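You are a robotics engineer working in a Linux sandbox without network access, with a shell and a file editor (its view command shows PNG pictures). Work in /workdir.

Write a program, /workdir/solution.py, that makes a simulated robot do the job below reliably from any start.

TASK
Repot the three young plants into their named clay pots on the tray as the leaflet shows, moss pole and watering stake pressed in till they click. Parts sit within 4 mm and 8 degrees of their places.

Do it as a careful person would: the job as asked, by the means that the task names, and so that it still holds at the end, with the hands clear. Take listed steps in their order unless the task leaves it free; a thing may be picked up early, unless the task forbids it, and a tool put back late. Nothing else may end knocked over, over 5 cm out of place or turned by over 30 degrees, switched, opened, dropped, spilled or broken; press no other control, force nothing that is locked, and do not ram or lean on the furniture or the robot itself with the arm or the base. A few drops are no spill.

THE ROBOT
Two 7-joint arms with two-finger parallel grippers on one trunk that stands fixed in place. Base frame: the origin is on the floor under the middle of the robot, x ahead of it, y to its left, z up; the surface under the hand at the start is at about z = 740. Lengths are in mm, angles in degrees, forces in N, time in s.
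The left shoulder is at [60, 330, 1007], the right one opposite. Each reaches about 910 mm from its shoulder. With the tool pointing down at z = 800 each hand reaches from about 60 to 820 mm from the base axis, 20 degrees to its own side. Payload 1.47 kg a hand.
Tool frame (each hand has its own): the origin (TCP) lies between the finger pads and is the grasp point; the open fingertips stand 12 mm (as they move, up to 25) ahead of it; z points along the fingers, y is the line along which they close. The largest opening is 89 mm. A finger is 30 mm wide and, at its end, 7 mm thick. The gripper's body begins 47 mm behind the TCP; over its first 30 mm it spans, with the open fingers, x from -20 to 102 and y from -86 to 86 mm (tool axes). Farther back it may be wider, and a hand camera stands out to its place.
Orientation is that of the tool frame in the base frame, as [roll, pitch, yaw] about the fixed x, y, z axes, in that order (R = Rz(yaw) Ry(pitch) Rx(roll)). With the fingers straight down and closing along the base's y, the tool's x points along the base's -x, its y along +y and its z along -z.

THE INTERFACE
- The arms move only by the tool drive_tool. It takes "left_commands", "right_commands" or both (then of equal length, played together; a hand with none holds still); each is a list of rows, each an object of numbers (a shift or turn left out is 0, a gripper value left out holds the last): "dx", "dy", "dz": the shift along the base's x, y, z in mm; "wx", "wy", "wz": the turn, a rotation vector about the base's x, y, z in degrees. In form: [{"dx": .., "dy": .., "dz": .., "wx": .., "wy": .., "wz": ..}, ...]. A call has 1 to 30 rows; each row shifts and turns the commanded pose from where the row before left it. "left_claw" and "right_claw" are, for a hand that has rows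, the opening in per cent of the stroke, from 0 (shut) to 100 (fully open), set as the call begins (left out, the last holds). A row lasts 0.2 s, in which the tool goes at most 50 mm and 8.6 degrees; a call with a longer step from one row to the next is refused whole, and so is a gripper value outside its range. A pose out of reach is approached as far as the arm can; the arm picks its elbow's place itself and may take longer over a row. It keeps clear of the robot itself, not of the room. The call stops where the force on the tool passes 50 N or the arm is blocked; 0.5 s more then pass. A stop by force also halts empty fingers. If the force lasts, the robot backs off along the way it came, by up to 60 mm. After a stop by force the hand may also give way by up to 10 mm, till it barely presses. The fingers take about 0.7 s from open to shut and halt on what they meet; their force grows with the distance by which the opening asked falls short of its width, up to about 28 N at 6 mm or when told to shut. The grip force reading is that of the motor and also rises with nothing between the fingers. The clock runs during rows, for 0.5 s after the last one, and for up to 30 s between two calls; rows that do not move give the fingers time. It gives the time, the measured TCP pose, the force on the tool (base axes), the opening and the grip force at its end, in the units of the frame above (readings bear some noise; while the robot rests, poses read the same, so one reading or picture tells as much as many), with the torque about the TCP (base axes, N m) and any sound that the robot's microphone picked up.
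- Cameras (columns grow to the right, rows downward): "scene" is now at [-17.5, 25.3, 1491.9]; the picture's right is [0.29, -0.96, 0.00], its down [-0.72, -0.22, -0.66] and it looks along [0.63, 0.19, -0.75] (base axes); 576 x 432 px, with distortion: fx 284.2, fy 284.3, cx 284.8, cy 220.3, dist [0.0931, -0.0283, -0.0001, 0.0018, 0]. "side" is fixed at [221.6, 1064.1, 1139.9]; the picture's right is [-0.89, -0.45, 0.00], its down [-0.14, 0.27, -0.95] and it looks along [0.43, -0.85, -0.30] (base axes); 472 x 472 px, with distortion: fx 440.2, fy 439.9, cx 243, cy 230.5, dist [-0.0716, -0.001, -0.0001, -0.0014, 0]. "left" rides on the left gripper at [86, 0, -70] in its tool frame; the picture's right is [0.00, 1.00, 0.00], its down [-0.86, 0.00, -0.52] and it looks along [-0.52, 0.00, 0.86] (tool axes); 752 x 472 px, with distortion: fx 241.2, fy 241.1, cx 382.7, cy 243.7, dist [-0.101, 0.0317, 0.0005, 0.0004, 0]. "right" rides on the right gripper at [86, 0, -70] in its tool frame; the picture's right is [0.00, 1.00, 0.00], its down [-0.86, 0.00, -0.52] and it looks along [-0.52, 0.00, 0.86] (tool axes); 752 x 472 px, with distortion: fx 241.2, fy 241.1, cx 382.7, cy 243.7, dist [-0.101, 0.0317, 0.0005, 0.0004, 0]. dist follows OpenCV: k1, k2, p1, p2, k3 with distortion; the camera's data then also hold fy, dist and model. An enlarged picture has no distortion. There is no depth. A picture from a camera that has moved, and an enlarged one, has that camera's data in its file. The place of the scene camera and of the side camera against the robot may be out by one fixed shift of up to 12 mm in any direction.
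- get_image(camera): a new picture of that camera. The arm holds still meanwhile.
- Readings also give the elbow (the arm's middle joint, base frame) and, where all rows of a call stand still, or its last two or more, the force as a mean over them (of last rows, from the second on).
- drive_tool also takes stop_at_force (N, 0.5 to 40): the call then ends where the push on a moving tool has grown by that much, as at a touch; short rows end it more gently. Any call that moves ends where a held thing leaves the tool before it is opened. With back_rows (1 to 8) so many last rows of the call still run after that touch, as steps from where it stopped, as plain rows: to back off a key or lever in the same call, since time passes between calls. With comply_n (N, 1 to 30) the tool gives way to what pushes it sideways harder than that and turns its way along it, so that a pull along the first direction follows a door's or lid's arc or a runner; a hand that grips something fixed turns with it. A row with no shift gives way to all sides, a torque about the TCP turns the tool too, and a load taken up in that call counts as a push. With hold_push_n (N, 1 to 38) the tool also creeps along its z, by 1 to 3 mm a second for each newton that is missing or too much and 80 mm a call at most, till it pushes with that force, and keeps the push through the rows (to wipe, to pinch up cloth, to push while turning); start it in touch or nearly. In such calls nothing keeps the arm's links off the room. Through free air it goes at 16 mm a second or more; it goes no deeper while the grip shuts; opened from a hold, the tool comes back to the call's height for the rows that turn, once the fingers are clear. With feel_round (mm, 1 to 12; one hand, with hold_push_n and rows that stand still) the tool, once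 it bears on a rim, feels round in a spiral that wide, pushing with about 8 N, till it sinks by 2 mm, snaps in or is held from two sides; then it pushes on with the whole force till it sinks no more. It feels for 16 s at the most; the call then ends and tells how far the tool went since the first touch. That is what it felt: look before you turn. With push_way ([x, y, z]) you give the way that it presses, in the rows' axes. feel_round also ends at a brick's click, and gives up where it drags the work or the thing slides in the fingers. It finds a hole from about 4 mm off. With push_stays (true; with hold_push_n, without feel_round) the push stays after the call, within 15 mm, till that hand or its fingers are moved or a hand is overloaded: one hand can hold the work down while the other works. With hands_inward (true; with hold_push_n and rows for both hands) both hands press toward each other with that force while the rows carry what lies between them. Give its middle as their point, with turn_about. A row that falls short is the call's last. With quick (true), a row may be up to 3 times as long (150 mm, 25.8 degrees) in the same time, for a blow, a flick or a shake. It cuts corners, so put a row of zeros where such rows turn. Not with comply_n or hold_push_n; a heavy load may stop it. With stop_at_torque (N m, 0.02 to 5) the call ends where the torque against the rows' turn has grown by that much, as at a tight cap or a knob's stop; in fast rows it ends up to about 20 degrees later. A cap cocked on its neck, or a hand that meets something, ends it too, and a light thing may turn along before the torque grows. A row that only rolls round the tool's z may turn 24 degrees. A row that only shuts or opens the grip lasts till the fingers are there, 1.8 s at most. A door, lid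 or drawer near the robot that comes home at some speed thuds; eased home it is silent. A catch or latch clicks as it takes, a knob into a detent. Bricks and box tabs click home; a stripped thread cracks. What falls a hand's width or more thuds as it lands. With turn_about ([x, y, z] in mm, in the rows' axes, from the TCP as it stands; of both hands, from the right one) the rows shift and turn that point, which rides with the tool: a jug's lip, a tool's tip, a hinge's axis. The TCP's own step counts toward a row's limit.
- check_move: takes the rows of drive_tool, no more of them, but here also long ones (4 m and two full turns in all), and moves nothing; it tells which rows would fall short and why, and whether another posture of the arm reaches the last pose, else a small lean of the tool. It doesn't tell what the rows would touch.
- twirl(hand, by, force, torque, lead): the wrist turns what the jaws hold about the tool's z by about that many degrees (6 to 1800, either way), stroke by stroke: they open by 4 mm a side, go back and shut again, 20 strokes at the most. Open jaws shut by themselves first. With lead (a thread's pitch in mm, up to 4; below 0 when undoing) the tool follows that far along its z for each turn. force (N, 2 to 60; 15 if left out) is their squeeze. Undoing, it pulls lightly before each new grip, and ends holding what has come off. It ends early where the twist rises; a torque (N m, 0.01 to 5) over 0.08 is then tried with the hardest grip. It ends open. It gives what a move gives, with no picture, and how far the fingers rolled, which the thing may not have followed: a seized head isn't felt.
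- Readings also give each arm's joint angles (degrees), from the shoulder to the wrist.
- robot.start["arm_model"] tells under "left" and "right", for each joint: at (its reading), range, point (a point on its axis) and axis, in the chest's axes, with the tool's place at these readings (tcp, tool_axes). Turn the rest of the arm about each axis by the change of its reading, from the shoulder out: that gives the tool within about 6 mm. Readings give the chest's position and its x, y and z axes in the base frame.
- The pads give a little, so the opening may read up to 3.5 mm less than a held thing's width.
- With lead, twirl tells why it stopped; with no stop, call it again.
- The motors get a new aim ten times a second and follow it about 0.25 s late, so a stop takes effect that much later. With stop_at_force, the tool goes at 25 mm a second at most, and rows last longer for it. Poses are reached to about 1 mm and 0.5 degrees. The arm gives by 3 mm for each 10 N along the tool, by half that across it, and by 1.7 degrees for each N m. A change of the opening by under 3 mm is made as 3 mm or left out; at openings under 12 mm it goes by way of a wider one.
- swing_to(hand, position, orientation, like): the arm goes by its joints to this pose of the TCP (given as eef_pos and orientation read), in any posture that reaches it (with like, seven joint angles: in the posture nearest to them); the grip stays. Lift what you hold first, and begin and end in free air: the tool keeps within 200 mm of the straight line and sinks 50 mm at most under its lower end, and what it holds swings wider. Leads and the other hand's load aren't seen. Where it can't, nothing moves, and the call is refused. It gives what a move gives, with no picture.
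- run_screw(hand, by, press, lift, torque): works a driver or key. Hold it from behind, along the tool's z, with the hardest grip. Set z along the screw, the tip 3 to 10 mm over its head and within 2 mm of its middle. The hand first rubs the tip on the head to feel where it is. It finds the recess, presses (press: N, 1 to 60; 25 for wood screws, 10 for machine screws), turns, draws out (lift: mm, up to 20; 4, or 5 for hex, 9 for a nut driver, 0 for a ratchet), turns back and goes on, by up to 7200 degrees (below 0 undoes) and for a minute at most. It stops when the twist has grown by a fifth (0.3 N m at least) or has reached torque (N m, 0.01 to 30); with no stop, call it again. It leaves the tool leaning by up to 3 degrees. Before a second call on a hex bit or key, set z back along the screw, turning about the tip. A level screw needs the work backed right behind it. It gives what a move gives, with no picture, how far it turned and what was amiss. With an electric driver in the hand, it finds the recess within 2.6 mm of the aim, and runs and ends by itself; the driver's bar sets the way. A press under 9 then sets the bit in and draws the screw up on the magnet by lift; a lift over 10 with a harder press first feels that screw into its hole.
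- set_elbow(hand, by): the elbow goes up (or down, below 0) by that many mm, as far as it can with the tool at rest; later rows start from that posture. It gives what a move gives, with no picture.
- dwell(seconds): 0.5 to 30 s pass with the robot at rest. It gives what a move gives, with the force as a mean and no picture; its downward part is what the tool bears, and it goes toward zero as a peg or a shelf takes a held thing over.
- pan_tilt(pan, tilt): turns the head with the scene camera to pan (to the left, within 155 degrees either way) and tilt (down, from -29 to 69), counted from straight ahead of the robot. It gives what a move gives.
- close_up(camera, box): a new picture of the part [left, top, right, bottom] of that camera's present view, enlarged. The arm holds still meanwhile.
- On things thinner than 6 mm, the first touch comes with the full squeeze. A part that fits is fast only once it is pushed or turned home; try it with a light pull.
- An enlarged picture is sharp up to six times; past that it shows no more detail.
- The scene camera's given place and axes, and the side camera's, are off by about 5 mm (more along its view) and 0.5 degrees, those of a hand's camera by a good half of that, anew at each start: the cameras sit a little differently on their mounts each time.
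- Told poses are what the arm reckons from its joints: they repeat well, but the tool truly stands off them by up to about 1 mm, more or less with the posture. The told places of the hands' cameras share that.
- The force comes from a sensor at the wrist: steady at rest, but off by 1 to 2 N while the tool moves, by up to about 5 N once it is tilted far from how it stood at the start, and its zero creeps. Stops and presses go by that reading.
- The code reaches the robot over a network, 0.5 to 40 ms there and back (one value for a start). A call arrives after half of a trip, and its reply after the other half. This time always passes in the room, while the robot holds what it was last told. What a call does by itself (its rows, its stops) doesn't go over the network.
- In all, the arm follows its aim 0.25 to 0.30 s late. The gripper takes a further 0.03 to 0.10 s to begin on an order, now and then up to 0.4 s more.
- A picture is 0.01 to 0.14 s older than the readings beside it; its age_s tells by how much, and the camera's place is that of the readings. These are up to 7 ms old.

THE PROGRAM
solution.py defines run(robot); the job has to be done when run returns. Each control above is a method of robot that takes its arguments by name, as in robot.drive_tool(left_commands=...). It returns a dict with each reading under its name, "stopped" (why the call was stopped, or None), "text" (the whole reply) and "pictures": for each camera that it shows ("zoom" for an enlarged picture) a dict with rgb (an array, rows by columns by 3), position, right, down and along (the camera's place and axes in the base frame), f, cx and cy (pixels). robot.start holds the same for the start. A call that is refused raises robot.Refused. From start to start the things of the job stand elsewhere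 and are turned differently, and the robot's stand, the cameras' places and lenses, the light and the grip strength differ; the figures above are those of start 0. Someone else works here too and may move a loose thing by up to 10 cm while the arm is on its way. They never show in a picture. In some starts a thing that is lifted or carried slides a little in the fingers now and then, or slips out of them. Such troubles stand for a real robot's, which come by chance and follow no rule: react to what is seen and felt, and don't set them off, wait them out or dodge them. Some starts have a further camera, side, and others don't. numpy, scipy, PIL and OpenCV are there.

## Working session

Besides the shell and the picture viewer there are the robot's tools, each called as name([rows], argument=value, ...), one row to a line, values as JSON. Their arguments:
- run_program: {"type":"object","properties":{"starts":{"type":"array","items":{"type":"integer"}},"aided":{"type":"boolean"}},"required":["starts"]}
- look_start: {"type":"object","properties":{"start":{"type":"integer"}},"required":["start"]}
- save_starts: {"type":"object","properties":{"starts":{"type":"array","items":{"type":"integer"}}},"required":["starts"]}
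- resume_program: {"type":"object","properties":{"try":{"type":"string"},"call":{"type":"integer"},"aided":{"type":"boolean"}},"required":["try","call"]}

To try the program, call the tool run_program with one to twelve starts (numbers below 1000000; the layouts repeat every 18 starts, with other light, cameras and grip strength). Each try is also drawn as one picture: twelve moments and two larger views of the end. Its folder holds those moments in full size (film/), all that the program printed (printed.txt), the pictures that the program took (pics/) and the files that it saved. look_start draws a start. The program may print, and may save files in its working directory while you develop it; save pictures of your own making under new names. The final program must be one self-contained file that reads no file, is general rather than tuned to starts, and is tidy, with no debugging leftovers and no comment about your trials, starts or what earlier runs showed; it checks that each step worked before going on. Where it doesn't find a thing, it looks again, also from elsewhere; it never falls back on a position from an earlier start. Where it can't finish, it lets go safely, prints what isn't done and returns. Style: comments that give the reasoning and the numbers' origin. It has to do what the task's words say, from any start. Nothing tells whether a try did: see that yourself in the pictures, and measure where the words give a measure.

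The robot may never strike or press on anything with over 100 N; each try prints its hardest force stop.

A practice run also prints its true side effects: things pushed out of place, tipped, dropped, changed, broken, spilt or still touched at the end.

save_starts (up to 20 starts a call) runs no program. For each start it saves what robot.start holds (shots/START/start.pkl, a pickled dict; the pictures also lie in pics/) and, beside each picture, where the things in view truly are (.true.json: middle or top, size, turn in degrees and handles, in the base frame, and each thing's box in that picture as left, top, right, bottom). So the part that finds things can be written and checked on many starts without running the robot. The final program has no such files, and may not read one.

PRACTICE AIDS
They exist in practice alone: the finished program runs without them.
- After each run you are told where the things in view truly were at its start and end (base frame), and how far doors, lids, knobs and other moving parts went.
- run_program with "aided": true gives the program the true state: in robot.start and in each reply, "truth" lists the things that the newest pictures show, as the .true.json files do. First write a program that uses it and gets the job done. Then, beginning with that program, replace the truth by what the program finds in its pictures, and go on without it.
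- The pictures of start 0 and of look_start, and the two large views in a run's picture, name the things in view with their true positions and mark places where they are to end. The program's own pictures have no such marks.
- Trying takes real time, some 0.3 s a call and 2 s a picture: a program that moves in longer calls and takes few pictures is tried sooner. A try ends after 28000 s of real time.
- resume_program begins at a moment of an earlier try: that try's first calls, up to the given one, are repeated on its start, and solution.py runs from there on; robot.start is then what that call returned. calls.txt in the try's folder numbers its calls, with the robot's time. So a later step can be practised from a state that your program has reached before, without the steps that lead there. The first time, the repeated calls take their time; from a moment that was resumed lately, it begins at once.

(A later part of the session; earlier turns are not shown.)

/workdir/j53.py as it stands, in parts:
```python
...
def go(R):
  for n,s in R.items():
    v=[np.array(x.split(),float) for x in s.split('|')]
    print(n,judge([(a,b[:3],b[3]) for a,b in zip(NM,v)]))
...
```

```bash
cd /workdir && cat marg.py && cat > j55.py <<'E'
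from j53 import go
# tray | terracotta, cream, slate | monstera, money, ear | pole, stake | discs
R={128:"707 206 750 -90|708 341 794 89|708 207 794 -92|708 72 794 -92|699 342 869 -88|698 208 865 -90|711 63 881 20|730 343 908 0|701 92 859 0|706 343 764 0|708 207 764 0|706 72 764 0",
129:"735 100 750 -93|742 234 794 -94|734 99 794 -93|728 -36 794 -91|733 234 869 -90|722 98 865 -93|730 -45 881 18|764 233 908 0|720 -16 859 0|734 99 764 0|726 -36 764 0|744 234 764 0",
130:"726 153 750 -89|725 287 794 90|726 154 794 89|728 18 794 -93|718 288 869 -88|717 154 865 -89|732 7 881 20|749 288 908 0|721 36 859 0|724 287 764 0|726 153 764 0|729 15 764 0",
131:"708 243 750 -88|702 379 794 -88|708 242 794 -88|713 109 794 91|694 378 869 -87|698 243 865 -88|717 100 881 22|725 379 908 0|705 129 859 0|701 377 764 0|709 242 764 0|714 108 764 0",
133:"729 95 750 -91|733 230 794 88|729 94 794 -93|727 -41 794 89|724 231 869 -91|720 95 865 -91|731 -50 881 24|755 230 908 0|719 -21 859 0|728 94 764 0|727 -41 764 0",
134:"739 149 750 -90|740 284 794 90|739 149 794 -91|740 15 794 -88|730 285 869 -89|730 151 865 -90|742 6 881 22|761 285 908 0|731 34 859 0|740 284 764 0|738 15 764 0|741 150 764 0",
136:"720 230 750 -90|720 366 794 -91|720 231 794 -88|720 96 794 -86|712 366 869 -89|711 232 865 -91|724 88 881 20|743 367 908 0|714 117 859 0|721 96 764 0|719 365 764 0|720 231 764 0",
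137:"732 73 750 88|737 208 794 88|732 71 794 -98|726 -62 794 -97|730 208 869 -93|724 72 865 -92|730 -71 881 17|761 206 908 0|721 -41 859 0|739 210 764 0|732 72 764 0|725 -64 764 0",
138:"716 187 750 -87|708 324 794 -87|715 188 794 93|723 52 794 -88|700 324 869 -85|706 189 865 -88|726 45 881 25|731 326 908 0|713 73 859 0|716 187 764 0|720 55 764 0|707 322 764 0",
139:"722 141 750 -95|734 274 794 86|722 143 794 87|710 5 794 -96|724 276 869 -94|713 144 865 -95|714 -3 881 14|754 274 908 0|707 27 859 0|734 274 764 0|712 5 764 0|722 142 764 0"}
go(R)
E
python j55.py; ls runs/055_start133 runs/055_start133/film; tail -5 runs/055_start133/printed.txt
```

```text
import pickle,glob,sys,numpy as np
def w(a,p): return (a+p/2)%p-p/2
def judge(T):
    """T: list of (name,centre,yaw)"""
    g=lambda n:[t for t in T if n in t[0]]
    tr=g('tray')[-1]; ty=-90+w(tr[2]+90,180); c=np.array(tr[1][:2]); d=lambda a:np.array([np.cos(np.radians(a)),np.sin(np.radians(a))])
    out=[]; worst=[0,0]
    def add(n,e,a,z):
        out.append('%s %.1f/%d%s'%(n,np.linalg.norm(e),a,' Z%+d'%z if abs(z)>1 else '')); worst[0]=max(worst[0],np.linalg.norm(e)); worst[1]=max(worst[1],abs(a))
    for k,(pn,ln,z,ya,cn,cz) in enumerate((('terracotta','monstera',869,0,'moss pole',908),('cream','money',865,0,None,0),('slate','elephant',881,110,'stake',859))):
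        ring=c+(k-1)*135*d(ty); p=g(pn+' w')[-1]; pc=np.array(p[1][:2]); add(pn[:2],pc-ring,w(p[2]-ty,180),p[1][2]-794)
        ds=[t for t in g('disc') if np.linalg.norm(t[1][:2]-pc)<30]
        if ds: add('d',ds[-1][1][:2]-pc,0,ds[-1][1][2]-764)
        else: out.append('d ?')
        l=g(ln)[-1]; o=l[1][:2]+(8.8,10.06,8.84)[k]*d(l[2]+90)+(.5,-.1,.1)[k]*d(l[2]); add(ln[:3],o-pc,w(l[2]-ty-ya,360),l[1][2]-z); out[-1]+='(%.1f/%d)'%(np.linalg.norm(o-ring),w(l[2]-ya-p[2],180))
        if cn: q=g(cn)[-1]; add('c',q[1][:2]-(o+22*d(l[2]+90)),0,q[1][2]-cz)
    return '%.1f %d | '%tuple(worst)+' '.join(out)
if __name__=='__main__':
  for f in sorted(sum((glob.glob(f'runs/{a}*/data.pkl') for a in sys.argv[1:]),[])):
    D=pickle.load(open(f,'rb')); T=[(t['name'],t['centre'],t['yaw']) for d in D['data'] for t in d['truth'] if 'yaw' in t]
    try: print(f[5:-9],judge(T))
    except Exception as e: print(f,e)
128 2.8 2 | te 1.0/-1 d 2.8/0 mon 0.8/2(1.1/3) c 0.5/0 cr 1.4/-2 d 0.0/0 mon 1.1/0(2.4/2) sl 1.4/-2 d 2.0/0 ele 0.7/0(1.1/2) c 0.5/0
129 2.4 3 | te 0.8/-1 d 2.0/0 mon 0.5/3(1.3/4) c 0.5/0 cr 1.4/0 d 0.0/0 mon 2.4/0(3.8/0) sl 1.2/2 d 2.0/0 ele 0.8/1(1.8/-1) c 0.7/0
130 3.2 4 | te 1.7/-1 d 1.0/0 mon 2.0/1(3.2/2) c 0.6/0 cr 1.0/-2 d 1.0/0 mon 1.1/0(1.7/2) sl 0.4/-4 d 3.2/0 ele 2.9/-1(2.8/3) c 0.5/0
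131 2.2 1 | te 1.7/0 d 2.2/0 mon 1.3/1(0.5/1) c 0.2/0 cr 1.0/0 d 1.0/0 mon 1.5/0(0.5/0) sl 1.0/-1 d 1.4/0 ele 1.1/0(1.1/1) c 0.7/0
133 1.6 5 | te 1.6/-1 d ? mon 0.4/0(1.5/1) c 0.2/0 cr 1.0/-2 d 1.0/0 mon 1.4/0(1.1/2) sl 1.1/0 d 0.0/0 ele 1.0/5(2.1/5) c 0.9/0
134 2.4 2 | te 1.0/0 d 0.0/0 mon 1.4/1(0.7/1) c 0.2/0 cr 0.0/-1 d 2.2/0 mon 2.4/0(2.4/1) sl 1.4/2 d 2.0/0 ele 1.4/2(0.3/0) c 0.8/0
136 1.4 4 | te 1.0/-1 d 1.4/0 mon 0.9/1(1.0/2) c 1.0/0 cr 1.0/2 d 0.0/0 mon 1.4/-1(2.2/-3) sl 1.0/4 d 1.0/0 ele 1.1/0(1.7/-4) c 0.5/0
137 2.8 6 | te 0.3/0 d 2.8/0 mon 2.0/-1(2.2/-1) c 0.3/0 cr 2.0/-6 d 1.0/0 mon 2.2/0(2.4/6) sl 1.3/-5 d 2.2/0 ele 1.6/-1(0.6/4) c 0.5/0
138 4.2 2 | te 2.4/0 d 2.2/0 mon 0.9/2(2.5/2) c 0.3/0 cr 1.4/0 d 1.4/0 mon 1.8/-1(2.5/-1) sl 0.2/-1 d 4.2/0 ele 1.2/2(1.1/3) c 0.1/0
139 2.0 2 | te 1.5/1 d 0.0/0 mon 1.5/1(1.2/0) c 0.9/0 cr 2.0/2 d 1.0/0 mon 1.1/0(2.5/-2) sl 1.5/-1 d 2.0/0 ele 2.0/-1(2.0/0) c 0.4/0
runs/055_start133:
calls.txt
film
film.png
pics
printed.txt
solution.py

runs/055_start133/film:
00_0s.png
01_37s.png
02_80s.png
03_125s.png
04_159s.png
05_197s.png
06_247s.png
07_310s.png
08_387s.png
09_520s.png
10_643s.png
11_764s.png
Looking again, as the money tree did not come along as it was taken.
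All three plants are repotted.
```

View /workdir/runs/055_start133/film.png

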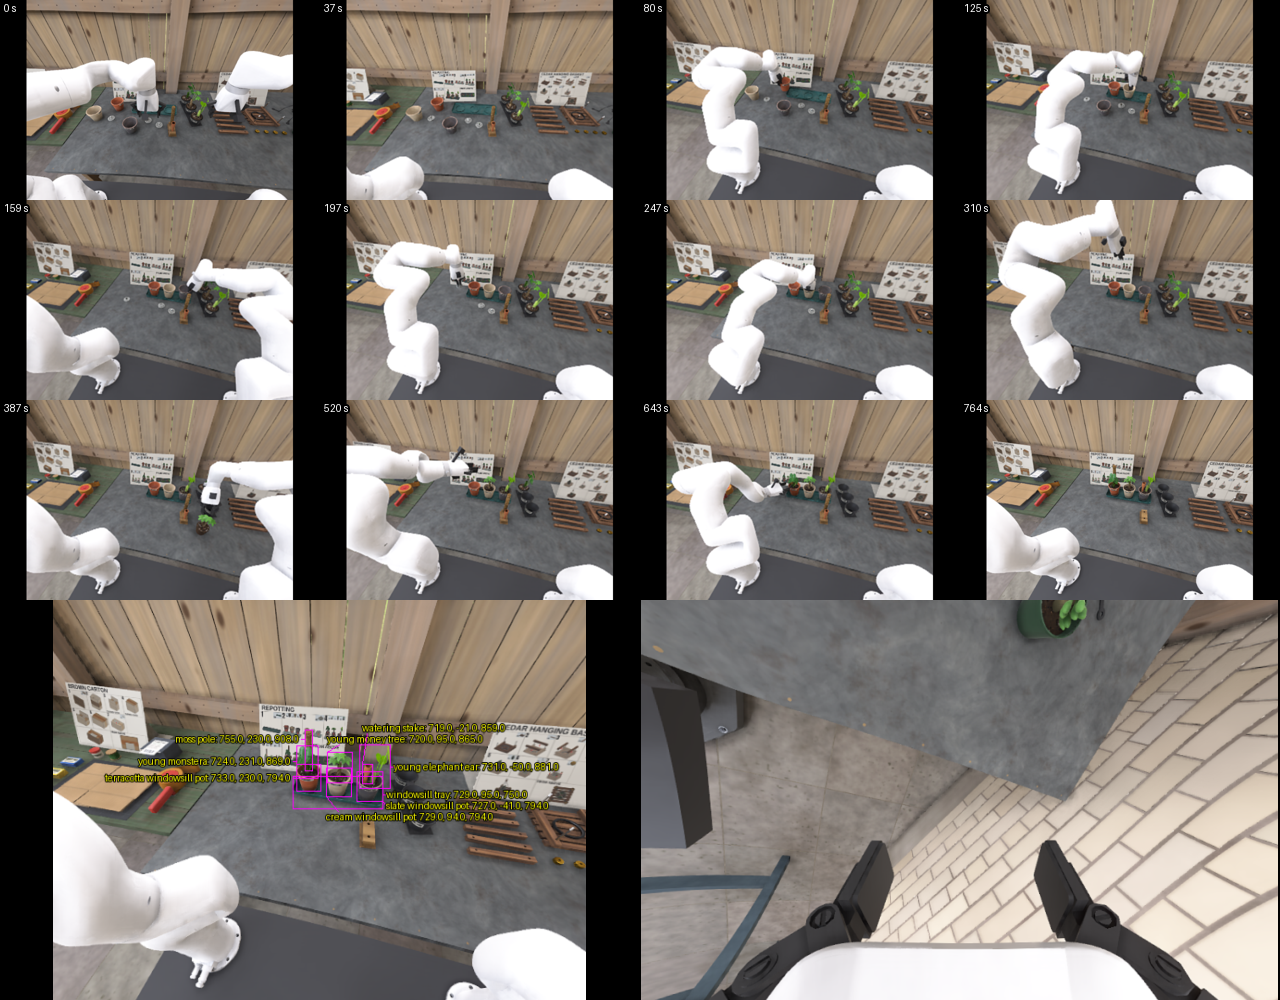

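```bash
cd /workdir && wc -l src/* && cat src/80*
```

```text
   102 src/10_geometry.py
   189 src/20_arm.py
    39 src/30_motion0.py
    56 src/40_camera.py
   147 src/45_fit.py
   354 src/50_things.py
   191 src/60_routes.py
   115 src/65_hands.py
   287 src/70_plans.py
    26 src/72_mount.py
   153 src/74_finding.py
   105 src/76_survey.py
   154 src/78_eyes.py
   409 src/80_job.py
  2327 total


# ---------------------------------------------------------------- the job

class Job:
    ROUNDS = 20

    def __init__(self, robot):
        self.robot, self.state = robot, robot.start
        self.hands = [Hand(self, "left", 1), Hand(self, "right", -1)]
        self.bench = Bench()
        # The move under way, the canes that were heard to click, and an entry for each time a plant was turned.
        self.move, self.fast, self.turned = None, set(), []

    # ------------------------------------------------------------ the arms in free air

    def routers(self, hand):
        space = self.bench.space(without=[hand.load])
        return [Router(hand.kinematics, space, hand.balls(), ease) for ease in (0.0, 0.4, 1.0)]

    def rise(self, hand):
        legs = next((legs for router in self.routers(hand) for legs, _ in router.climbs(hand.angles, hand.tool)), None)
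        if legs is None:
            # Even the slimmest margins leave no way, so it is felt for: back along the fingers, then up.
            hand.feel(hand.tool @ pose((0, 0, -30)), 8.0)
            if hand.feel(shifted(hand.tool, (Router.HIGH - hand.tool[2, 3]) * UP), 8.0) or hand.tool[2, 3] < Router.HIGH - 60:
                raise Trouble(f"no free way up for the {hand.name} hand")
        elif legs:
            hand.follow(legs)

    def swing(self, hand, angles):
        self.rise(hand)
        for goals in ([angles], [hand.kinematics.postures(hand.rest)[0], angles]):
            if all(self.try_swings(hand, goal) for goal in goals):
                return
        raise Trouble(f"no free way to swing the {hand.name} arm")

    def try_swings(self, hand, goal):
        start = hand.angles
        if np.abs(start - goal).max() < 1:
            return True
        for stops in self.routers(hand)[0].swings(start, goal):
            try:
                for angles in stops:
                    hand.swing(angles)
                return True
            except self.robot.Refused:
                if np.abs(start - hand.angles).max() > 1:
                    break
        return False

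    def park(self, hand):
        if not hand.at_rest:
            self.swing(hand, hand.kinematics.postures(hand.rest)[0])

    def park_both(self):
        for hand in self.hands:
            self.park(hand)

    def lead(self, hand, angles):
        """Swings an arm to a posture over the bench, with the other out of its way."""
        self.park(self.hands[hand is self.hands[0]])
        self.swing(hand, angles)

    # ------------------------------------------------------------ one move

    def grasp(self, move):
        hand, thing, self.move = move.hand, move.thing, move
        top, legs, _ = move.descent
        self.lead(hand, top)
        hand.gape = move.gape
        hand.follow(legs, **hand.claw(move.gape))
        self.eyes.find(hand, thing, 15)
        move.source = thing.T
        hand.exit, grasp, _ = move.pick_poses()
        hand.settle(hand.exit, 2.0)
        if hand.feel(grasp, 5.0):
            raise Trouble(f"the fingers met something on their way to the {thing.name}")
        # Someone may have moved it while the hand came in.
        self.eyes.find(hand, thing, 6)
        move.source = thing.T
        hand.settle(move.pick_poses()[1], 1.0)
        hand.set_claw(0)
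        if not move.width - 4.5 < hand.opening < move.width + 14:
            raise Trouble(f"the fingers did not close on the {thing.name}")

    def pick(self, move):
        """The first bit of the lift is felt. If the part sticks, slides far or slips out, the hand goes back the way it came.
        A cane would then miss its hole, so it stays in hand, to be put back by sight."""
        self.grasp(move)
        hand, thing, (_, grasp, lifted), width = move.hand, move.thing, move.pick_poses(), move.hand.opening
        # The jaws have pushed it to their middle.
        hand.hold = shifted(inverse(hand.tool) @ thing.T, (0, -(inverse(hand.tool) @ grasp)[1, 3], 0))
        if isinstance(thing, Pot):
            self.eyes.unread.add(thing)
        stuck = hand.feel(shifted(hand.tool, (thing.guarded + 4) * UP), 14.0)
        # In a sound grip the opening stays within about 1 mm.
        sound = not (stuck or abs(hand.opening - width) > 1.5 or self.eyes.has_slid(hand, thing))
        if sound or isinstance(thing, Cane) and not stuck and hand.opening > 1:
            hand.load, hand.exit = thing, None
        else:
            if hand.opening > 1:
                hand.feel(grasp, 3.0, 3.0)
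            hand.set_claw(move.gape)
            hand.feel(grasp, 4.0)
        if not sound:
            raise Trouble(f"the {thing.name} did not come along as it was taken")
        hand.glide(lifted)

    def carry(self, move):
        hand, (above, seat, _) = move.hand, move.put_poses()
        ways = (router.carry(hand.angles, hand.tool, above, [seat])[0] for router in self.routers(hand))
        legs = next((legs for legs in ways if legs is not None), None)
        if legs is None:
            raise Trouble(f"no free way to carry the {move.thing.name}")
        for leg in legs:
            hand.follow([leg], (32.0, 7.0))

    def aim(self, move):
        """Takes a look, and gives the tool's pose that puts the load on its target. A lean that the load has taken in
        the fingers is made up for as far as there is room for the hand; the pot's cone rights the rest."""
        hand, thing = move.hand, move.thing
        holder, place = self.bench.home(thing) if move.final else (None, None)
        self.eyes.watch(hand, holder)
        target = move.target
        if move.final:
            home = self.bench.home(thing)[1]
            move.target = home @ inverse(place) @ move.target
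            # Each part has 2 to 3 mm of play in its holder. That would add up, so half of the holder's error is taken back.
            target = shifted(move.target, np.clip((self.bench.due(thing) - home)[:3, 3] / 2, -1.7, 1.7))
        plain = shifted(target @ move.grip, (target - target @ move.grip @ hand.hold)[:3, 3])
        seats = Leg(target @ inverse(hand.hold), plain).at([0, 0.5, 1])
        gaps = self.bench.space([thing]).gaps(placed(seats, hand_balls(move.width)))
        return seats[np.argmax(gaps >= min(gaps[-1] - 1, 1))]

    def lower(self, move):
        """Feels the load down into its place; True if it got there. Where it lands on an edge, it is looked at again
        and tried a little aside."""
        hand, thing = move.hand, move.thing
        above, lift = hand.tool, thing.lift_at(move.target)
        blocked = False
        if lift > thing.guarded + 25:
            seat = self.aim(move)
            hand.settle(shifted(seat, lift * UP), 3.0)
            blocked = hand.feel(shifted(seat, thing.guarded * UP), 6.0)
        for aside in () if blocked else (*np.zeros((2, 3)), *ring(4.0, 0, 6), *ring(7.5, 0, 10)):
            seat = shifted(self.aim(move), aside)
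            hand.settle(shifted(seat, thing.guarded * UP), 0.7)
            falls = move.final and thing.drop
            if not hand.feel(shifted(seat, (0 if falls else -9) * UP), 4.0, 3.0) and not falls:
                break
            if hand.tool[2, 3] < seat[2, 3] + thing.entry or move.target[2, 3] < BENCH + 1:
                return True
            hand.glide(shifted(seat, thing.guarded * UP))
        hand.feel(above, 10.0)
        return False

    @staticmethod
    def press(hand):
        """A cane clicks at 11 to 17 N, and the arm gives by about 1 mm a newton. Where the hand sinks without a click,
        the cane slides in the fingers."""
        height = hand.tool[2, 3]
        for force in (18.0, 22.0, 26.0):
            if not hand.clicked and hand.tool[2, 3] > height - 8:
                hand.feel(shifted(hand.tool, -(force + 8) * UP), force, 1.5)

    def thumb(self, hand, cane):
        """Pushes on the cane's top with the lower edge of the shut fingertips, which needs no friction."""
        axes, start = hand.tool[:3, :3], hand.tool
        edge = axes @ (13 * np.clip(-4 * axes[2, 0], -1, 1), 0, tip_reach(0))
        over = pose(cane.at + (cane.length + 12) * UP - edge, axes)
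        beside = shifted(start, max(over[2, 3] - start[2, 3], 0) * UP)
        hand.set_claw(0)
        if not (hand.feel(beside, 6.0) or hand.feel(over, 6.0)) and hand.feel(shifted(over, -20 * UP), 4.0, 3.0):
            self.press(hand)
            hand.glide(over)
        hand.feel(beside, 6.0)

    def let_go(self, move):
        """The way out is planned from the grip as it was taken, so a hand that has slid goes back there, barely open."""
        hand, thing = move.hand, move.thing
        stand = thing.T if is_fallen(thing.T) else upright(*thing.at[:2], move.target[2, 3], yaw_of(thing.T))
        hand.load, thing.T, planned = None, shifted(stand, -thing.drop * move.final * UP), stand @ move.grip
        if norm((planned - hand.tool)[:3, 3]) > 3.5 or norm(turn_between(planned, hand.tool)) > 2:
            hand.set_claw(min(hand.opening + 10, move.release))
            hand.feel(planned, 4.0)
        hand.exit = hand.tool @ pose(move.way_out)
        self.back_out(hand, move.release)

    @staticmethod
    def back_out(hand, gape):
        goal, hand.exit = hand.exit, None
        hand.set_claw(gape)
        if hand.feel(goal, 8.0):
            raise Trouble(f"the {hand.name} hand met something on its way out")

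    def put(self, move):
        hand, thing = move.hand, move.thing
        self.carry(move)
        hand.clicked, clicks = False, move.final and isinstance(thing, Cane)
        if not (self.lower(move) or self.lower(move)):
            raise Trouble(f"the {thing.name} does not go into its place")
        if clicks:
            self.press(hand)
            if hand.clicked:
                self.fast.add(thing)
        self.let_go(move)
        self.eyes.find(hand, thing, 10)
        if clicks and not hand.clicked:
            self.thumb(hand, thing)
            if not hand.clicked:
                raise Trouble(f"the {thing.name} did not click")
            self.fast.add(thing)

    # ------------------------------------------------------------ after trouble

    def put_back(self, move):
        """Where it came from, else on a free spot nearby; failing that, it is lowered gently where it is."""
        hand, thing, planner = move.hand, move.thing, Planner(self.bench, move.thing)
        move.final = False
        for target in [move.source, *planner.spots_nearby()]:
            way_out = planner.access(move.k, target, True)[1]
            if way_out is not None:
                move.target, move.way_out = target, way_out
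                try:
                    return self.put(move)
                except Trouble:
                    if hand.load is None or hand.slipped:
                        raise
        hand.feel(shifted(hand.tool, (BENCH - 5 - thing.at[2]) * UP), 4.0)
        move.target = thing.T
        return self.let_go(move)

    def set_down(self, move):
        """A plant that hangs by its stalks hangs askew. It is lowered onto a free spot till it bears, and then freed at once,
        so that it can right itself. Leaves may lie on the fingers by then, so these sink to the stub and go straight back."""
        hand, thing, height = move.hand, move.thing, BENCH + move.grip[2, 3]
        move.grip, spots = inverse(hand.hold), Planner(self.bench, thing).spots_nearby()
        for move.target in spots if spots and norm(spots[0][:2, 3] - thing.at[:2]) > 35 else ():
            try:
                self.carry(move)
                break
            except Trouble:
                if hand.load is None:
                    raise
        hand.feel(shifted(hand.tool, (BENCH - 40 - thing.at[2]) * UP), 3.0, 3.0)
        hand.load, hand.gape = None, min(move.release + 6, Hand.STROKE)
        sunk = shifted(hand.tool, np.clip(height - hand.tool[2, 3], -40, 0) * UP)
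        hand.drive(Leg(hand.tool, sunk).steps(), stop_at_force=4.0, **hand.claw(hand.gape))
        router = Router(hand.kinematics, self.bench.space([thing]), hand.balls(), 0.7)
        router.set_ends([hand.tool], 0)
        for legs in (chain_of([hand.tool, hand.tool @ pose((0, 0, -back))]) for back in (90, 65, 40)):
            if router.clear(legs) and router.trace(hand.angles, legs) is not None:
                hand.feel(legs[0].end, 8.0)
                break

    def free_hands(self):
        for hand in self.hands:
            if hand.slipped:
                if hand.load is not None:
                    self.set_down(self.move)
                hand.slipped = False
                self.eyes.seek(hand, self.move)
            elif hand.load is not None:
                self.put_back(self.move)
            elif hand.exit is not None:
                self.back_out(hand, self.move.gape)

    # ------------------------------------------------------------ the steps

    def ready_hands(self):
        """Each hand with the small cost of calling it back from its rest."""
        return [(hand, 0.5 * hand.at_rest) for hand in self.hands]

    def plan(self, thing):
        targets = [self.bench.home(thing)[1] @ upright(0, 0, thing.drop, turn) for turn in thing.turns]
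        return Planner(self.bench, thing).choose(self.ready_hands(), targets)

    def bring(self, thing):
        """Takes a part home, if need be by way of stopovers on the bench where the grip is changed."""
        if is_fallen(thing.T):
            self.stand_up(thing)
        moves = []
        for _ in range(5):
            if not (moves and Planner(self.bench, thing).renewed(moves[0])):
                moves = self.plan(thing)
            if not moves:
                raise Trouble(f"no grip found for the {thing.name}")
            move = moves.pop(0)
            self.pick(move)
            self.put(move)
            if move.final and not (isinstance(thing, Pot) and self.eyes.is_perched(move.hand, thing)):
                break
        if not self.bench.is_home(thing):
            raise Trouble(f"the {thing.name} does not sit in its place")

    def move_to_spot(self, planner, spots):
        for move in planner.choose(self.ready_hands(), spots, [(0, np.inf)]):
            move.final = False
            self.pick(move)
            self.put(move)

    def stand_up(self, plant):
        """Held level by its stub it may swivel under its own weight, so a grip round the root ball is preferred."""
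        planner = Planner(self.bench, plant)
        planner.dislike = np.where(np.isfinite(planner.dislike), planner.dislike + 20, 0)
        self.move_to_spot(planner, planner.spots[::2])

    def set_aside(self):
        """A disc that lies so close to the tray that the pots would leave no room for the hand is moved away first."""
        bench = self.bench
        for disc in filter(self.is_open, bench.discs):
            now = [pot.T for pot in bench.pots]
            for pot in bench.pots:
                pot.T = bench.home(pot)[1]
            hemmed_in = not self.plan(disc)
            for pot, T in zip(bench.pots, now):
                pot.T = T
            if hemmed_in:
                planner = Planner(bench, disc)
                self.move_to_spot(planner, [T for T in planner.spots if T[0, 3] < 600])

    def straighten(self, plant):
        """A cane that goes in a little off turns its plant. The plant is turned back where it stands, by that cane."""
        self.turned.append(plant)
        handle = self.bench.cane_in(plant) or plant
        turn = upright(*plant.at, -self.bench.skew(plant)) @ pose(-plant.at)
        for move in Planner(self.bench, handle).chain(self.ready_hands(), handle.T, [turn @ handle.T], 0, np.inf, 20):
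            self.grasp(move)
            move.hand.feel(turn @ move.hand.tool, 8.0, 1.0)
            for thing in {plant, handle}:
                thing.T = turn @ thing.T
            move.hand.exit = move.hand.tool @ pose(move.way_out)
            self.back_out(move.hand, move.release)

    def is_open(self, thing):
        """A plant that took its cane stands sound. It is not taken out again for its yaw, or for what the pictures err by."""
        limits = (15.0, 180.0) if self.bench.cane_in(thing) else ()
        return not self.bench.is_home(thing, *limits) or isinstance(thing, Cane) and thing not in self.fast

    def open_parts(self):
        """What is still to do, in the leaflet's order. The plants go in from the right, which leaves the hands most room."""
        bench = self.bench
        return [thing for thing in (*bench.pots, *bench.discs, *bench.plants[::-1], *bench.canes) if self.is_open(thing)]

    def place_pots(self):
        """Their labels are read before, and again in the rings, where a pot that has turned in the fingers is set right."""
        bench = self.bench
        self.eyes.read_labels()
        if any(map(self.is_open, bench.pots)):
            self.set_aside()
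        for angle in (6.0, 5.0, 6.0):
            for pot, plant in zip(bench.pots, bench.plants):
                if not bench.is_home(pot, angle=angle) and (self.is_open(pot) or self.is_open(plant)):
                    # The fingers find no room between a root ball and its pot.
                    if bench.is_home(plant, 30, 180):
                        planner = Planner(bench, plant)
                        self.move_to_spot(planner, planner.spots[::2])
                    self.bring(pot)
            self.eyes.read_labels()

    def do_steps(self):
        self.place_pots()
        for thing in self.open_parts():
            self.bring(thing)
            # The task allows 4 mm and 8 degrees, of which the measuring takes some.
            if isinstance(thing, Plant) and not self.bench.is_home(thing, 3.5, 5.0):
                self.bring(thing)

    def work(self):
        """Round by round: look at all, then do what is open. Trouble ends a round; the same one five times ends the work."""
        troubles = []
        for _ in range(self.ROUNDS):
            try:
                self.free_hands()
                self.eyes.survey()
                if self.open_parts():
                    self.do_steps()
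                    continue
                # From overhead a plant's yaw is seen to within 3 degrees.
                askew = [plant for plant in self.bench.plants if abs(self.bench.skew(plant)) > 5 and self.turned.count(plant) < 2]
                if not askew:
                    return
                for plant in askew:
                    self.straighten(plant)
            except (Trouble, self.robot.Refused) as trouble:
                print(f"Looking again, as {trouble}.")
                troubles.append(str(trouble))
                if self.move is not None:
                    self.move.thing.shun(self.move.k)
                    self.eyes.doubt_label(self.move.thing)
                if troubles.count(str(trouble)) == 5:
                    return

    def withdraw(self):
        for step in (self.free_hands, *(partial(self.park, hand) for hand in self.hands)):
            try:
                step()
            except (Trouble, self.robot.Refused) as trouble:
                print(f"While withdrawing: {trouble}.")


def run(robot):
    job = Job(robot)
    job.work()
    job.withdraw()
    left = job.open_parts() or [plant for plant in job.bench.plants if abs(job.bench.skew(plant)) > 8]
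    print("Not in place: " + ", ".join(thing.name for thing in left) + "." if left else "All three plants are repotted.")
```

```bash
cd /workdir && grep -n -i "disc" src/[1-7]* | head -80
```

```text
src/10_geometry.py:4:a drain disc into each with its peg up, the plants (monstera, money tree, elephant ear), then the moss pole into the
src/50_things.py:208:class Disc(Thing):
src/50_things.py:221:        """The fingertips take the top 16 mm of the peg, or as much as leaves their corner 4 mm over the disc. As they reach
src/50_things.py:222:        only 52 mm into a pot, the disc has to fall the last bit."""
src/70_plans.py:11:        self.discs = [Disc(f"drain disc for the {pot.name}") for pot in self.pots]
src/70_plans.py:15:        self.things = [self.tray, self.pack, self.block, *self.pots, *self.discs, *self.plants, *self.canes, self.leaflet]
src/70_plans.py:33:        pot = self.pots[(self.discs + self.plants).index(thing) % 3]
src/70_plans.py:34:        height = Pot.FLOOR + Disc.THICK * (thing in self.plants)
src/70_plans.py:45:        """A disc's or cane's yaw is set as it is put in, and not judged afterward."""
src/74_finding.py:95:    """A disc's twelve dark slots as a wave round its top: the yaw nearest to that of T, and the depth in the clearest view."""
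src/74_finding.py:96:    points = np.vstack([ring(radius, Disc.THICK, 120) for radius in (16, 18, 20, 22)])
src/74_finding.py:106:def is_disc(views, fix):
src/74_finding.py:108:    whose bare floor has a disc's outline too."""
src/76_survey.py:67:    def find_discs(self):
src/76_survey.py:68:        """A disc that was seen in its pot from close by is taken to be there still. The others are shared out from
src/76_survey.py:70:        discs, loose = self.bench.discs, []
src/76_survey.py:71:        others = self.others(discs[0])
src/76_survey.py:72:        for disc in discs:
src/76_survey.py:73:            fix, old = locate(self.views, disc, self.bench.home(disc)[1], others, 5), self.old[disc]
src/76_survey.py:74:            if is_disc(self.views, fix) or old is not None and old[2, 3] > BENCH + 7:
src/76_survey.py:75:                self.take(disc, self.bench.home(disc)[1])
src/76_survey.py:77:                loose.append(disc)
src/76_survey.py:78:        fixes = hunt(self.views, discs[0], others, self.MIDDLE, self.SPAN, 0, 6, [disc.T for disc in loose]) if loose else []
src/76_survey.py:80:                 if is_disc(self.views, fix) and all(norm((fix.T - pot.T)[:2, 3]) > 40 for pot in self.bench.pots)][:len(loose)]
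src/76_survey.py:81:        for disc, T in zip(loose, sorted(poses, key=lambda T: -T[1, 3]) + [None] * 3):
src/76_survey.py:82:            self.take(disc, T)
src/76_survey.py:104:        self.find_discs()
src/78_eyes.py:85:        yaw, depth = slots([view], fix.T) if isinstance(thing, Disc) else (0, 0)
src/78_eyes.py:112:        seen = is_disc([view], fix) if isinstance(thing, Disc) else fix.match > thing.sure
```

```bash
cd /workdir && sed -n 1,250p src/50_things.py
```

```text
# ---------------------------------------------------------------- the parts
# Sizes are measured on close pictures. Each part's frame stands at the middle of its foot.

BENCH = 740.0


def lathe(profile, centre=(0, 0), spacing=4.0):
    """Surface points of a profile [(radius, z), ...] turned about the vertical."""
    steps = [np.linspace(a, b, int(norm(np.subtract(a, b)) / spacing) + 2)[:-1] for a, b in zip(profile, profile[1:])]
    return np.vstack([ring(r, z, int(2 * np.pi * r / spacing) + 1, centre) for r, z in np.vstack(steps + [profile[-1:]])])


def sheet(corner, edge_a, edge_b, spacing=5.0):
    a, b = (np.linspace(0, 1, int(norm(edge) / spacing) + 2) for edge in (edge_a, edge_b))
    return (np.array(corner, float) + a[:, None, None] * np.array(edge_a) + b[None, :, None] * np.array(edge_b)).reshape(-1, 3)


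def walls(length, width, height, spacing=5.0):
    corners = np.array([(1, 1, 0), (-1, 1, 0), (-1, -1, 0), (1, -1, 0), (1, 1, 0)]) * (length / 2, width / 2, 0)
    return np.vstack([sheet(a, b - a, height * UP, spacing) for a, b in zip(corners, corners[1:])])


def slab(centre, length, width, height):
    top = sheet((-length / 2, -width / 2, height), (length, 0, 0), (0, width, 0), 14)
    return np.vstack([walls(length, width, height, 14), top]) + (*centre, BENCH)


def stalk(joints, radius=2.6):
    line = np.vstack([np.linspace(a, b, int(norm(np.subtract(a, b)) / 3) + 2) for a, b in zip(joints, joints[1:])])
    return (line[:, None] + ring(radius, 0, 6)).reshape(-1, 3)


def leaf(base, tip, blade):
    """The two halves of a leaf's border, from its stalk to its tip. The blade gives one half in hundredths of the rib:
    along it, across it and out of its plane."""
    rib = np.subtract(tip, base)
    side = unit(np.cross(UP, rib))
    return [base + np.array(blade) / 100 @ np.array([rib, way * norm(rib) * side, np.cross(rib, side)]) for way in (1, -1)]


def leaf_surface(half):
    border = np.vstack([np.linspace(a, b, 3, endpoint=False) for a, b in zip(half, half[1:])])
    rib = half[-1] - half[0]
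    feet = half[0] + np.clip((border - half[0]) @ rib / (rib @ rib) - 0.1, 0, 1)[:, None] * rib
    return np.linspace(feet, border, 7).reshape(-1, 3)


def leaf_edges(half):
    runs = np.diff(half, axis=0)
    outward = np.cross(unit(runs), unit(np.cross(half[:-1] - half[0], runs).sum(0)))
    return np.vstack([np.c_[half[:-1] + share * runs, unit(runs), outward, np.tile(GREEN, (len(runs), 1))]
                      for share in (0.12, 0.37, 0.63, 0.88)])


def first_hit(eye, points, triangles):
    """Where the ray from the eye to each point first meets a triangle, in parts of its length; inf where it meets none."""
    corners = triangles - eye
    weights = np.einsum("tij,nj->nti", np.linalg.pinv(corners.transpose(0, 2, 1)), points - eye)
    return np.where((weights > 0).all(-1), 1 / np.maximum(weights.sum(-1), 1e-9), np.inf).min(1)


def as_balls(points, radius=2.0, grain=11.0):
    _, first = np.unique(np.round(points / grain), axis=0, return_index=True)
    return np.c_[points[first], np.full(len(first), radius)]


class Thing:
    """A part on the bench; T is its pose as last seen. A part that is carried also has: slack, how much wider
    than the grip the fingers stand on the way in and out; lifts, the rise that frees it on the bench and in
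    a holder; turns, the yaws that look alike; guarded, the height over its place from which it is aimed; entry, the
    height at which it is past all that it could land on; drop, how far it has to fall. sure is the match from which
    it counts as seen, swivel how many degrees it may well turn in the fingers, noise how many millimetres its place
    there is seen amiss, and sunk how much of it a holder hides."""

    turns, round = (0.0,), False
    drop, guarded, entry, sure, swivel, noise, sunk = 0.0, 16.0, 5.5, 0.5, 0.2, 2.5, 0.0
    screens = np.zeros((0, 4))

    def __init__(self, name, cloud):
        self.name, self.cloud, self.balls = name, cloud, as_balls(cloud)
        self.T, self.table = None, None

    @property
    def at(self):
        return self.T[:3, 3]

    def points(self):
        return apply(self.T, self.cloud)

    def outline(self, eye):
        """The edges that a camera at eye (in the part's frame) should see."""
        return np.vstack(self.edges(eye))

    def lift_at(self, T):
        """The straight rise that frees the part where it stands, at T."""
        return self.lifts[int(T[2, 3] > BENCH + 7)]

    def grip_table(self):
        """The tool's poses on the part, the width between the fingers, and how much each grip is disliked."""
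        if self.table is None:
            self.table = [np.array(column, float) for column in zip(*self.grips())]
        return self.table

    def shun(self, k):
        """After trouble with a grip, another is tried first."""
        self.grip_table()[2][k] += 8


class Tray(Thing):
    """Its x runs to the right along the rings, as in the leaflet."""

    PITCH, FLOOR = 135.0, 4.0

    def __init__(self):
        rings = [lathe([(38, 4), (40, 12), (45, 12)], (k * self.PITCH, 0)) for k in (-1, 0, 1)]
        super().__init__("tray", np.vstack([walls(410, 125, 20), *rings]))

    def edges(self, eye):
        rim, foot = box_edges(411.5, 126.5, 19, TEAL, 20), box_edges(405, 120, 2, TEAL, 20)
        return [rim[~facing(eye, rim, 0.15)], foot[facing(eye, foot, 0.15)],
                *(circle_edge(radius, 12, way * LIGHT, 24, (k * self.PITCH, 0))
                  for radius, way in ((45, 1), (40, -1)) for k in (-1, 0, 1))]

    def ring(self, k):
        return self.T @ pose((k * self.PITCH, 0, self.FLOOR))

    @staticmethod
    def bears(T, point):
        """Whether the point is over the floor of a tray at T."""
        return bool(np.all(np.abs(apply(inverse(T), point)[:2]) < (200, 60)))


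class Pack(Thing):
    """Its x runs from the elephant ear's cup to the monstera's."""

    PITCH, FLOOR = 115.0, 8.0

    def __init__(self):
        cups = [lathe([(35, 4), (44, 68), (47.5, 71), (47, 75), (44, 75)], (k * self.PITCH, 0)) for k in (-1, 0, 1)]
        super().__init__("nursery pack", np.vstack([walls(322, 85, 4), *cups]))
        self.screens = np.array([(k * self.PITCH, 0, z, 41 + z / 10) for k in (-1, 0, 1) for z in (20, 45)])

    def edges(self, eye):
        rims = np.vstack([circle_edge(48, 74, -LIGHT, 32, (k * self.PITCH, 0)) for k in (-1, 0, 1)])
        plate = box_edges(322, 85, 2, -LIGHT)
        return [rims[~facing(eye, rims, 0.13)], plate[facing(eye, plate, -0.15)]]

    def cup(self, k):
        return self.T @ pose((k * self.PITCH, 0, self.FLOOR))


class Block(Thing):
    """Its x runs from the stake's hole to the pole's."""

    def __init__(self):
        top = sheet((-52, -20, 38), np.array([104, 0, 0]), np.array([0, 40, 0]))
        super().__init__("cane block", np.vstack([walls(116, 60, 5), walls(104, 40, 38), top]))

    def edges(self, eye):
        top, base = box_edges(104, 44, 38, WARM, spacing=5), box_edges(116, 60, 3, WARM, spacing=5)
        return [top[~facing(eye, top, -0.2)], base[facing(eye, base, -0.2)]]

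    def hole(self, k):
        return self.T @ pose((30 * k, 0, 6))


class Leaflet(Thing):
    """An A3 card that leans back on a stand; only its place matters. Its x runs to the right along its lower edge."""

    SLOPE = np.array([0.0, 134.0, 265.0])

    def __init__(self):
        super().__init__("leaflet", np.vstack([sheet((-212, 0, 0), (424, 0, 0), edge, 8) for edge in (self.SLOPE, (0, 193, 0))]))

    def edges(self, eye):
        sides = [line_edge((way * 210, 3, 6), (way * 210, 0, 0) + 0.4 * self.SLOPE, (way, 0, 0), LIGHT) for way in (1, -1)]
        return [line_edge((-205, 0, 1), (205, 0, 1), (0, -1, 0), LIGHT, 40), *sides]


class Pot(Thing):
    """Too wide for the jaws, so it is pinched by its rim. Its two labels face its y and -y;
    their lettering reaches that many degrees to either side."""

    FLOOR, HEIGHT = 5.0, 101.0
    round, swivel = True, 3.0
    slack, lifts, turns = (22, 16), (35.0, 35.0), (0.0, 180.0)

    def __init__(self, name, lettering):
        self.lettering = lettering
        super().__init__(name, lathe([(0, 8), (31, 8), (48.7, 100), (53, 101), (54.5, 98), (54, 82), (49, 81), (35.7, 0)]))

    def edges(self, eye):
        outer, foot = circle_edge(54.6, 99.4, ANY, 72), circle_edge(35.7, 0, ANY)
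        return [outer[~facing(eye, outer, 0.1)], circle_edge(49, 100.6, -LIGHT, 72), foot[facing(eye, foot, 0.3)],
                flank_edges(eye, (37.3, 8), (45.3, 57), ANY)]

    def grips(self):
        """The pads lie along the wall, which leans by 10 degrees; about their normal the hand may tilt freely."""
        for azimuth in range(0, 360, 15):
            for tilt in (0, 15, -15, 30, -30, 45, -45):
                for roll in (0, 180):
                    axes = rot((1, 0, 0), -10) @ tool_axes(0, tilt, roll)
                    yield upright(0, 0, 0, azimuth) @ pose((0, 49.4, 95), axes), 10, (tilt / 40) ** 2


class Disc(Thing):
    THICK = 8.0
    drop, entry, round = 28.0, 10.0, True
    slack, lifts, turns = (20, 7), (35.0, 90.0), np.arange(0.0, 360, 30)

    def __init__(self, name):
        super().__init__(name, lathe([(28, 0), (28, 8), (6, 8), (6, 28), (4, 31), (0, 31)], spacing=3.0))

    def edges(self, eye):
        top, foot = circle_edge(28, self.THICK, LIGHT), circle_edge(28, 2, LIGHT)
        return [top[~facing(eye, top)], foot[facing(eye, top)]]

    def grips(self):
        """The fingertips take the top 16 mm of the peg, or as much as leaves their corner 4 mm over the disc. As they reach
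        only 52 mm into a pot, the disc has to fall the last bit."""
        for azimuth in range(0, 360, 30):
            for tilt in (0, 8, 16, 24, 40, 55, 65):
                for roll in (0, 180):
                    axes, beyond = tool_axes(azimuth, tilt, roll), tilt / 5.5
                    height = max(15, self.THICK + 4 - beyond * axes[2, 2] + 15 * abs(axes[2, 0]))
                    yield pose((0, 0, height), axes) @ pose((0, 0, beyond - tip_reach(12))), 12, (tilt / 30) ** 2


class Plant(Thing):
    """A root ball with a stout stub to hold it by; the leaves lean toward its -y."""

    SOCKET, SEAT = (0.0, 22.0), 40.0
    # Toppled, it lies on the flank of its root ball, which flares by 9.2 degrees from a radius of 30 mm.
    FALLEN = pose((0, 0, 29.6), rot((0, 1, 0), 80.8))
    guarded, entry, sure, swivel, noise = 36.0, 16.0, 0.42, 3.0, 4.6
    slack, lifts = (22, 30), (40.0, 105.0)

    def __init__(self, name, stub, top, girths, blade, shoots, holds):
        self.stub, self.top, self.girths, self.holds = stub, top, girths, holds
        self.joints = [np.array(joints, float) for joints, _ in shoots]
        halves = [half for joints, tip in shoots for half in leaf(joints[-1], tip, blade)]
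        self.borders = np.vstack([leaf_edges(half) for half in halves])
        self.leaves = np.vstack([leaf_surface(half) for half in halves])
        self.facets = np.array([(0.9 * half[0] + 0.1 * half[-1], a, b) for half in halves for a, b in zip(half, half[1:])])
        self.stalks = np.vstack([stalk(joints) for joints in self.joints])
        self.ball = lathe([(0, 0), (30, 0), (41, 68), (36, 74), (0, 76)])
        self.screens = as_balls(lathe([(5, 80), (5, top)], stub), 5.0, 7.0)
        super().__init__(name, np.vstack([self.ball, lathe([(8.5, 72), (8.5, top), (0, top)], stub), self.leaves, self.stalks]))
```

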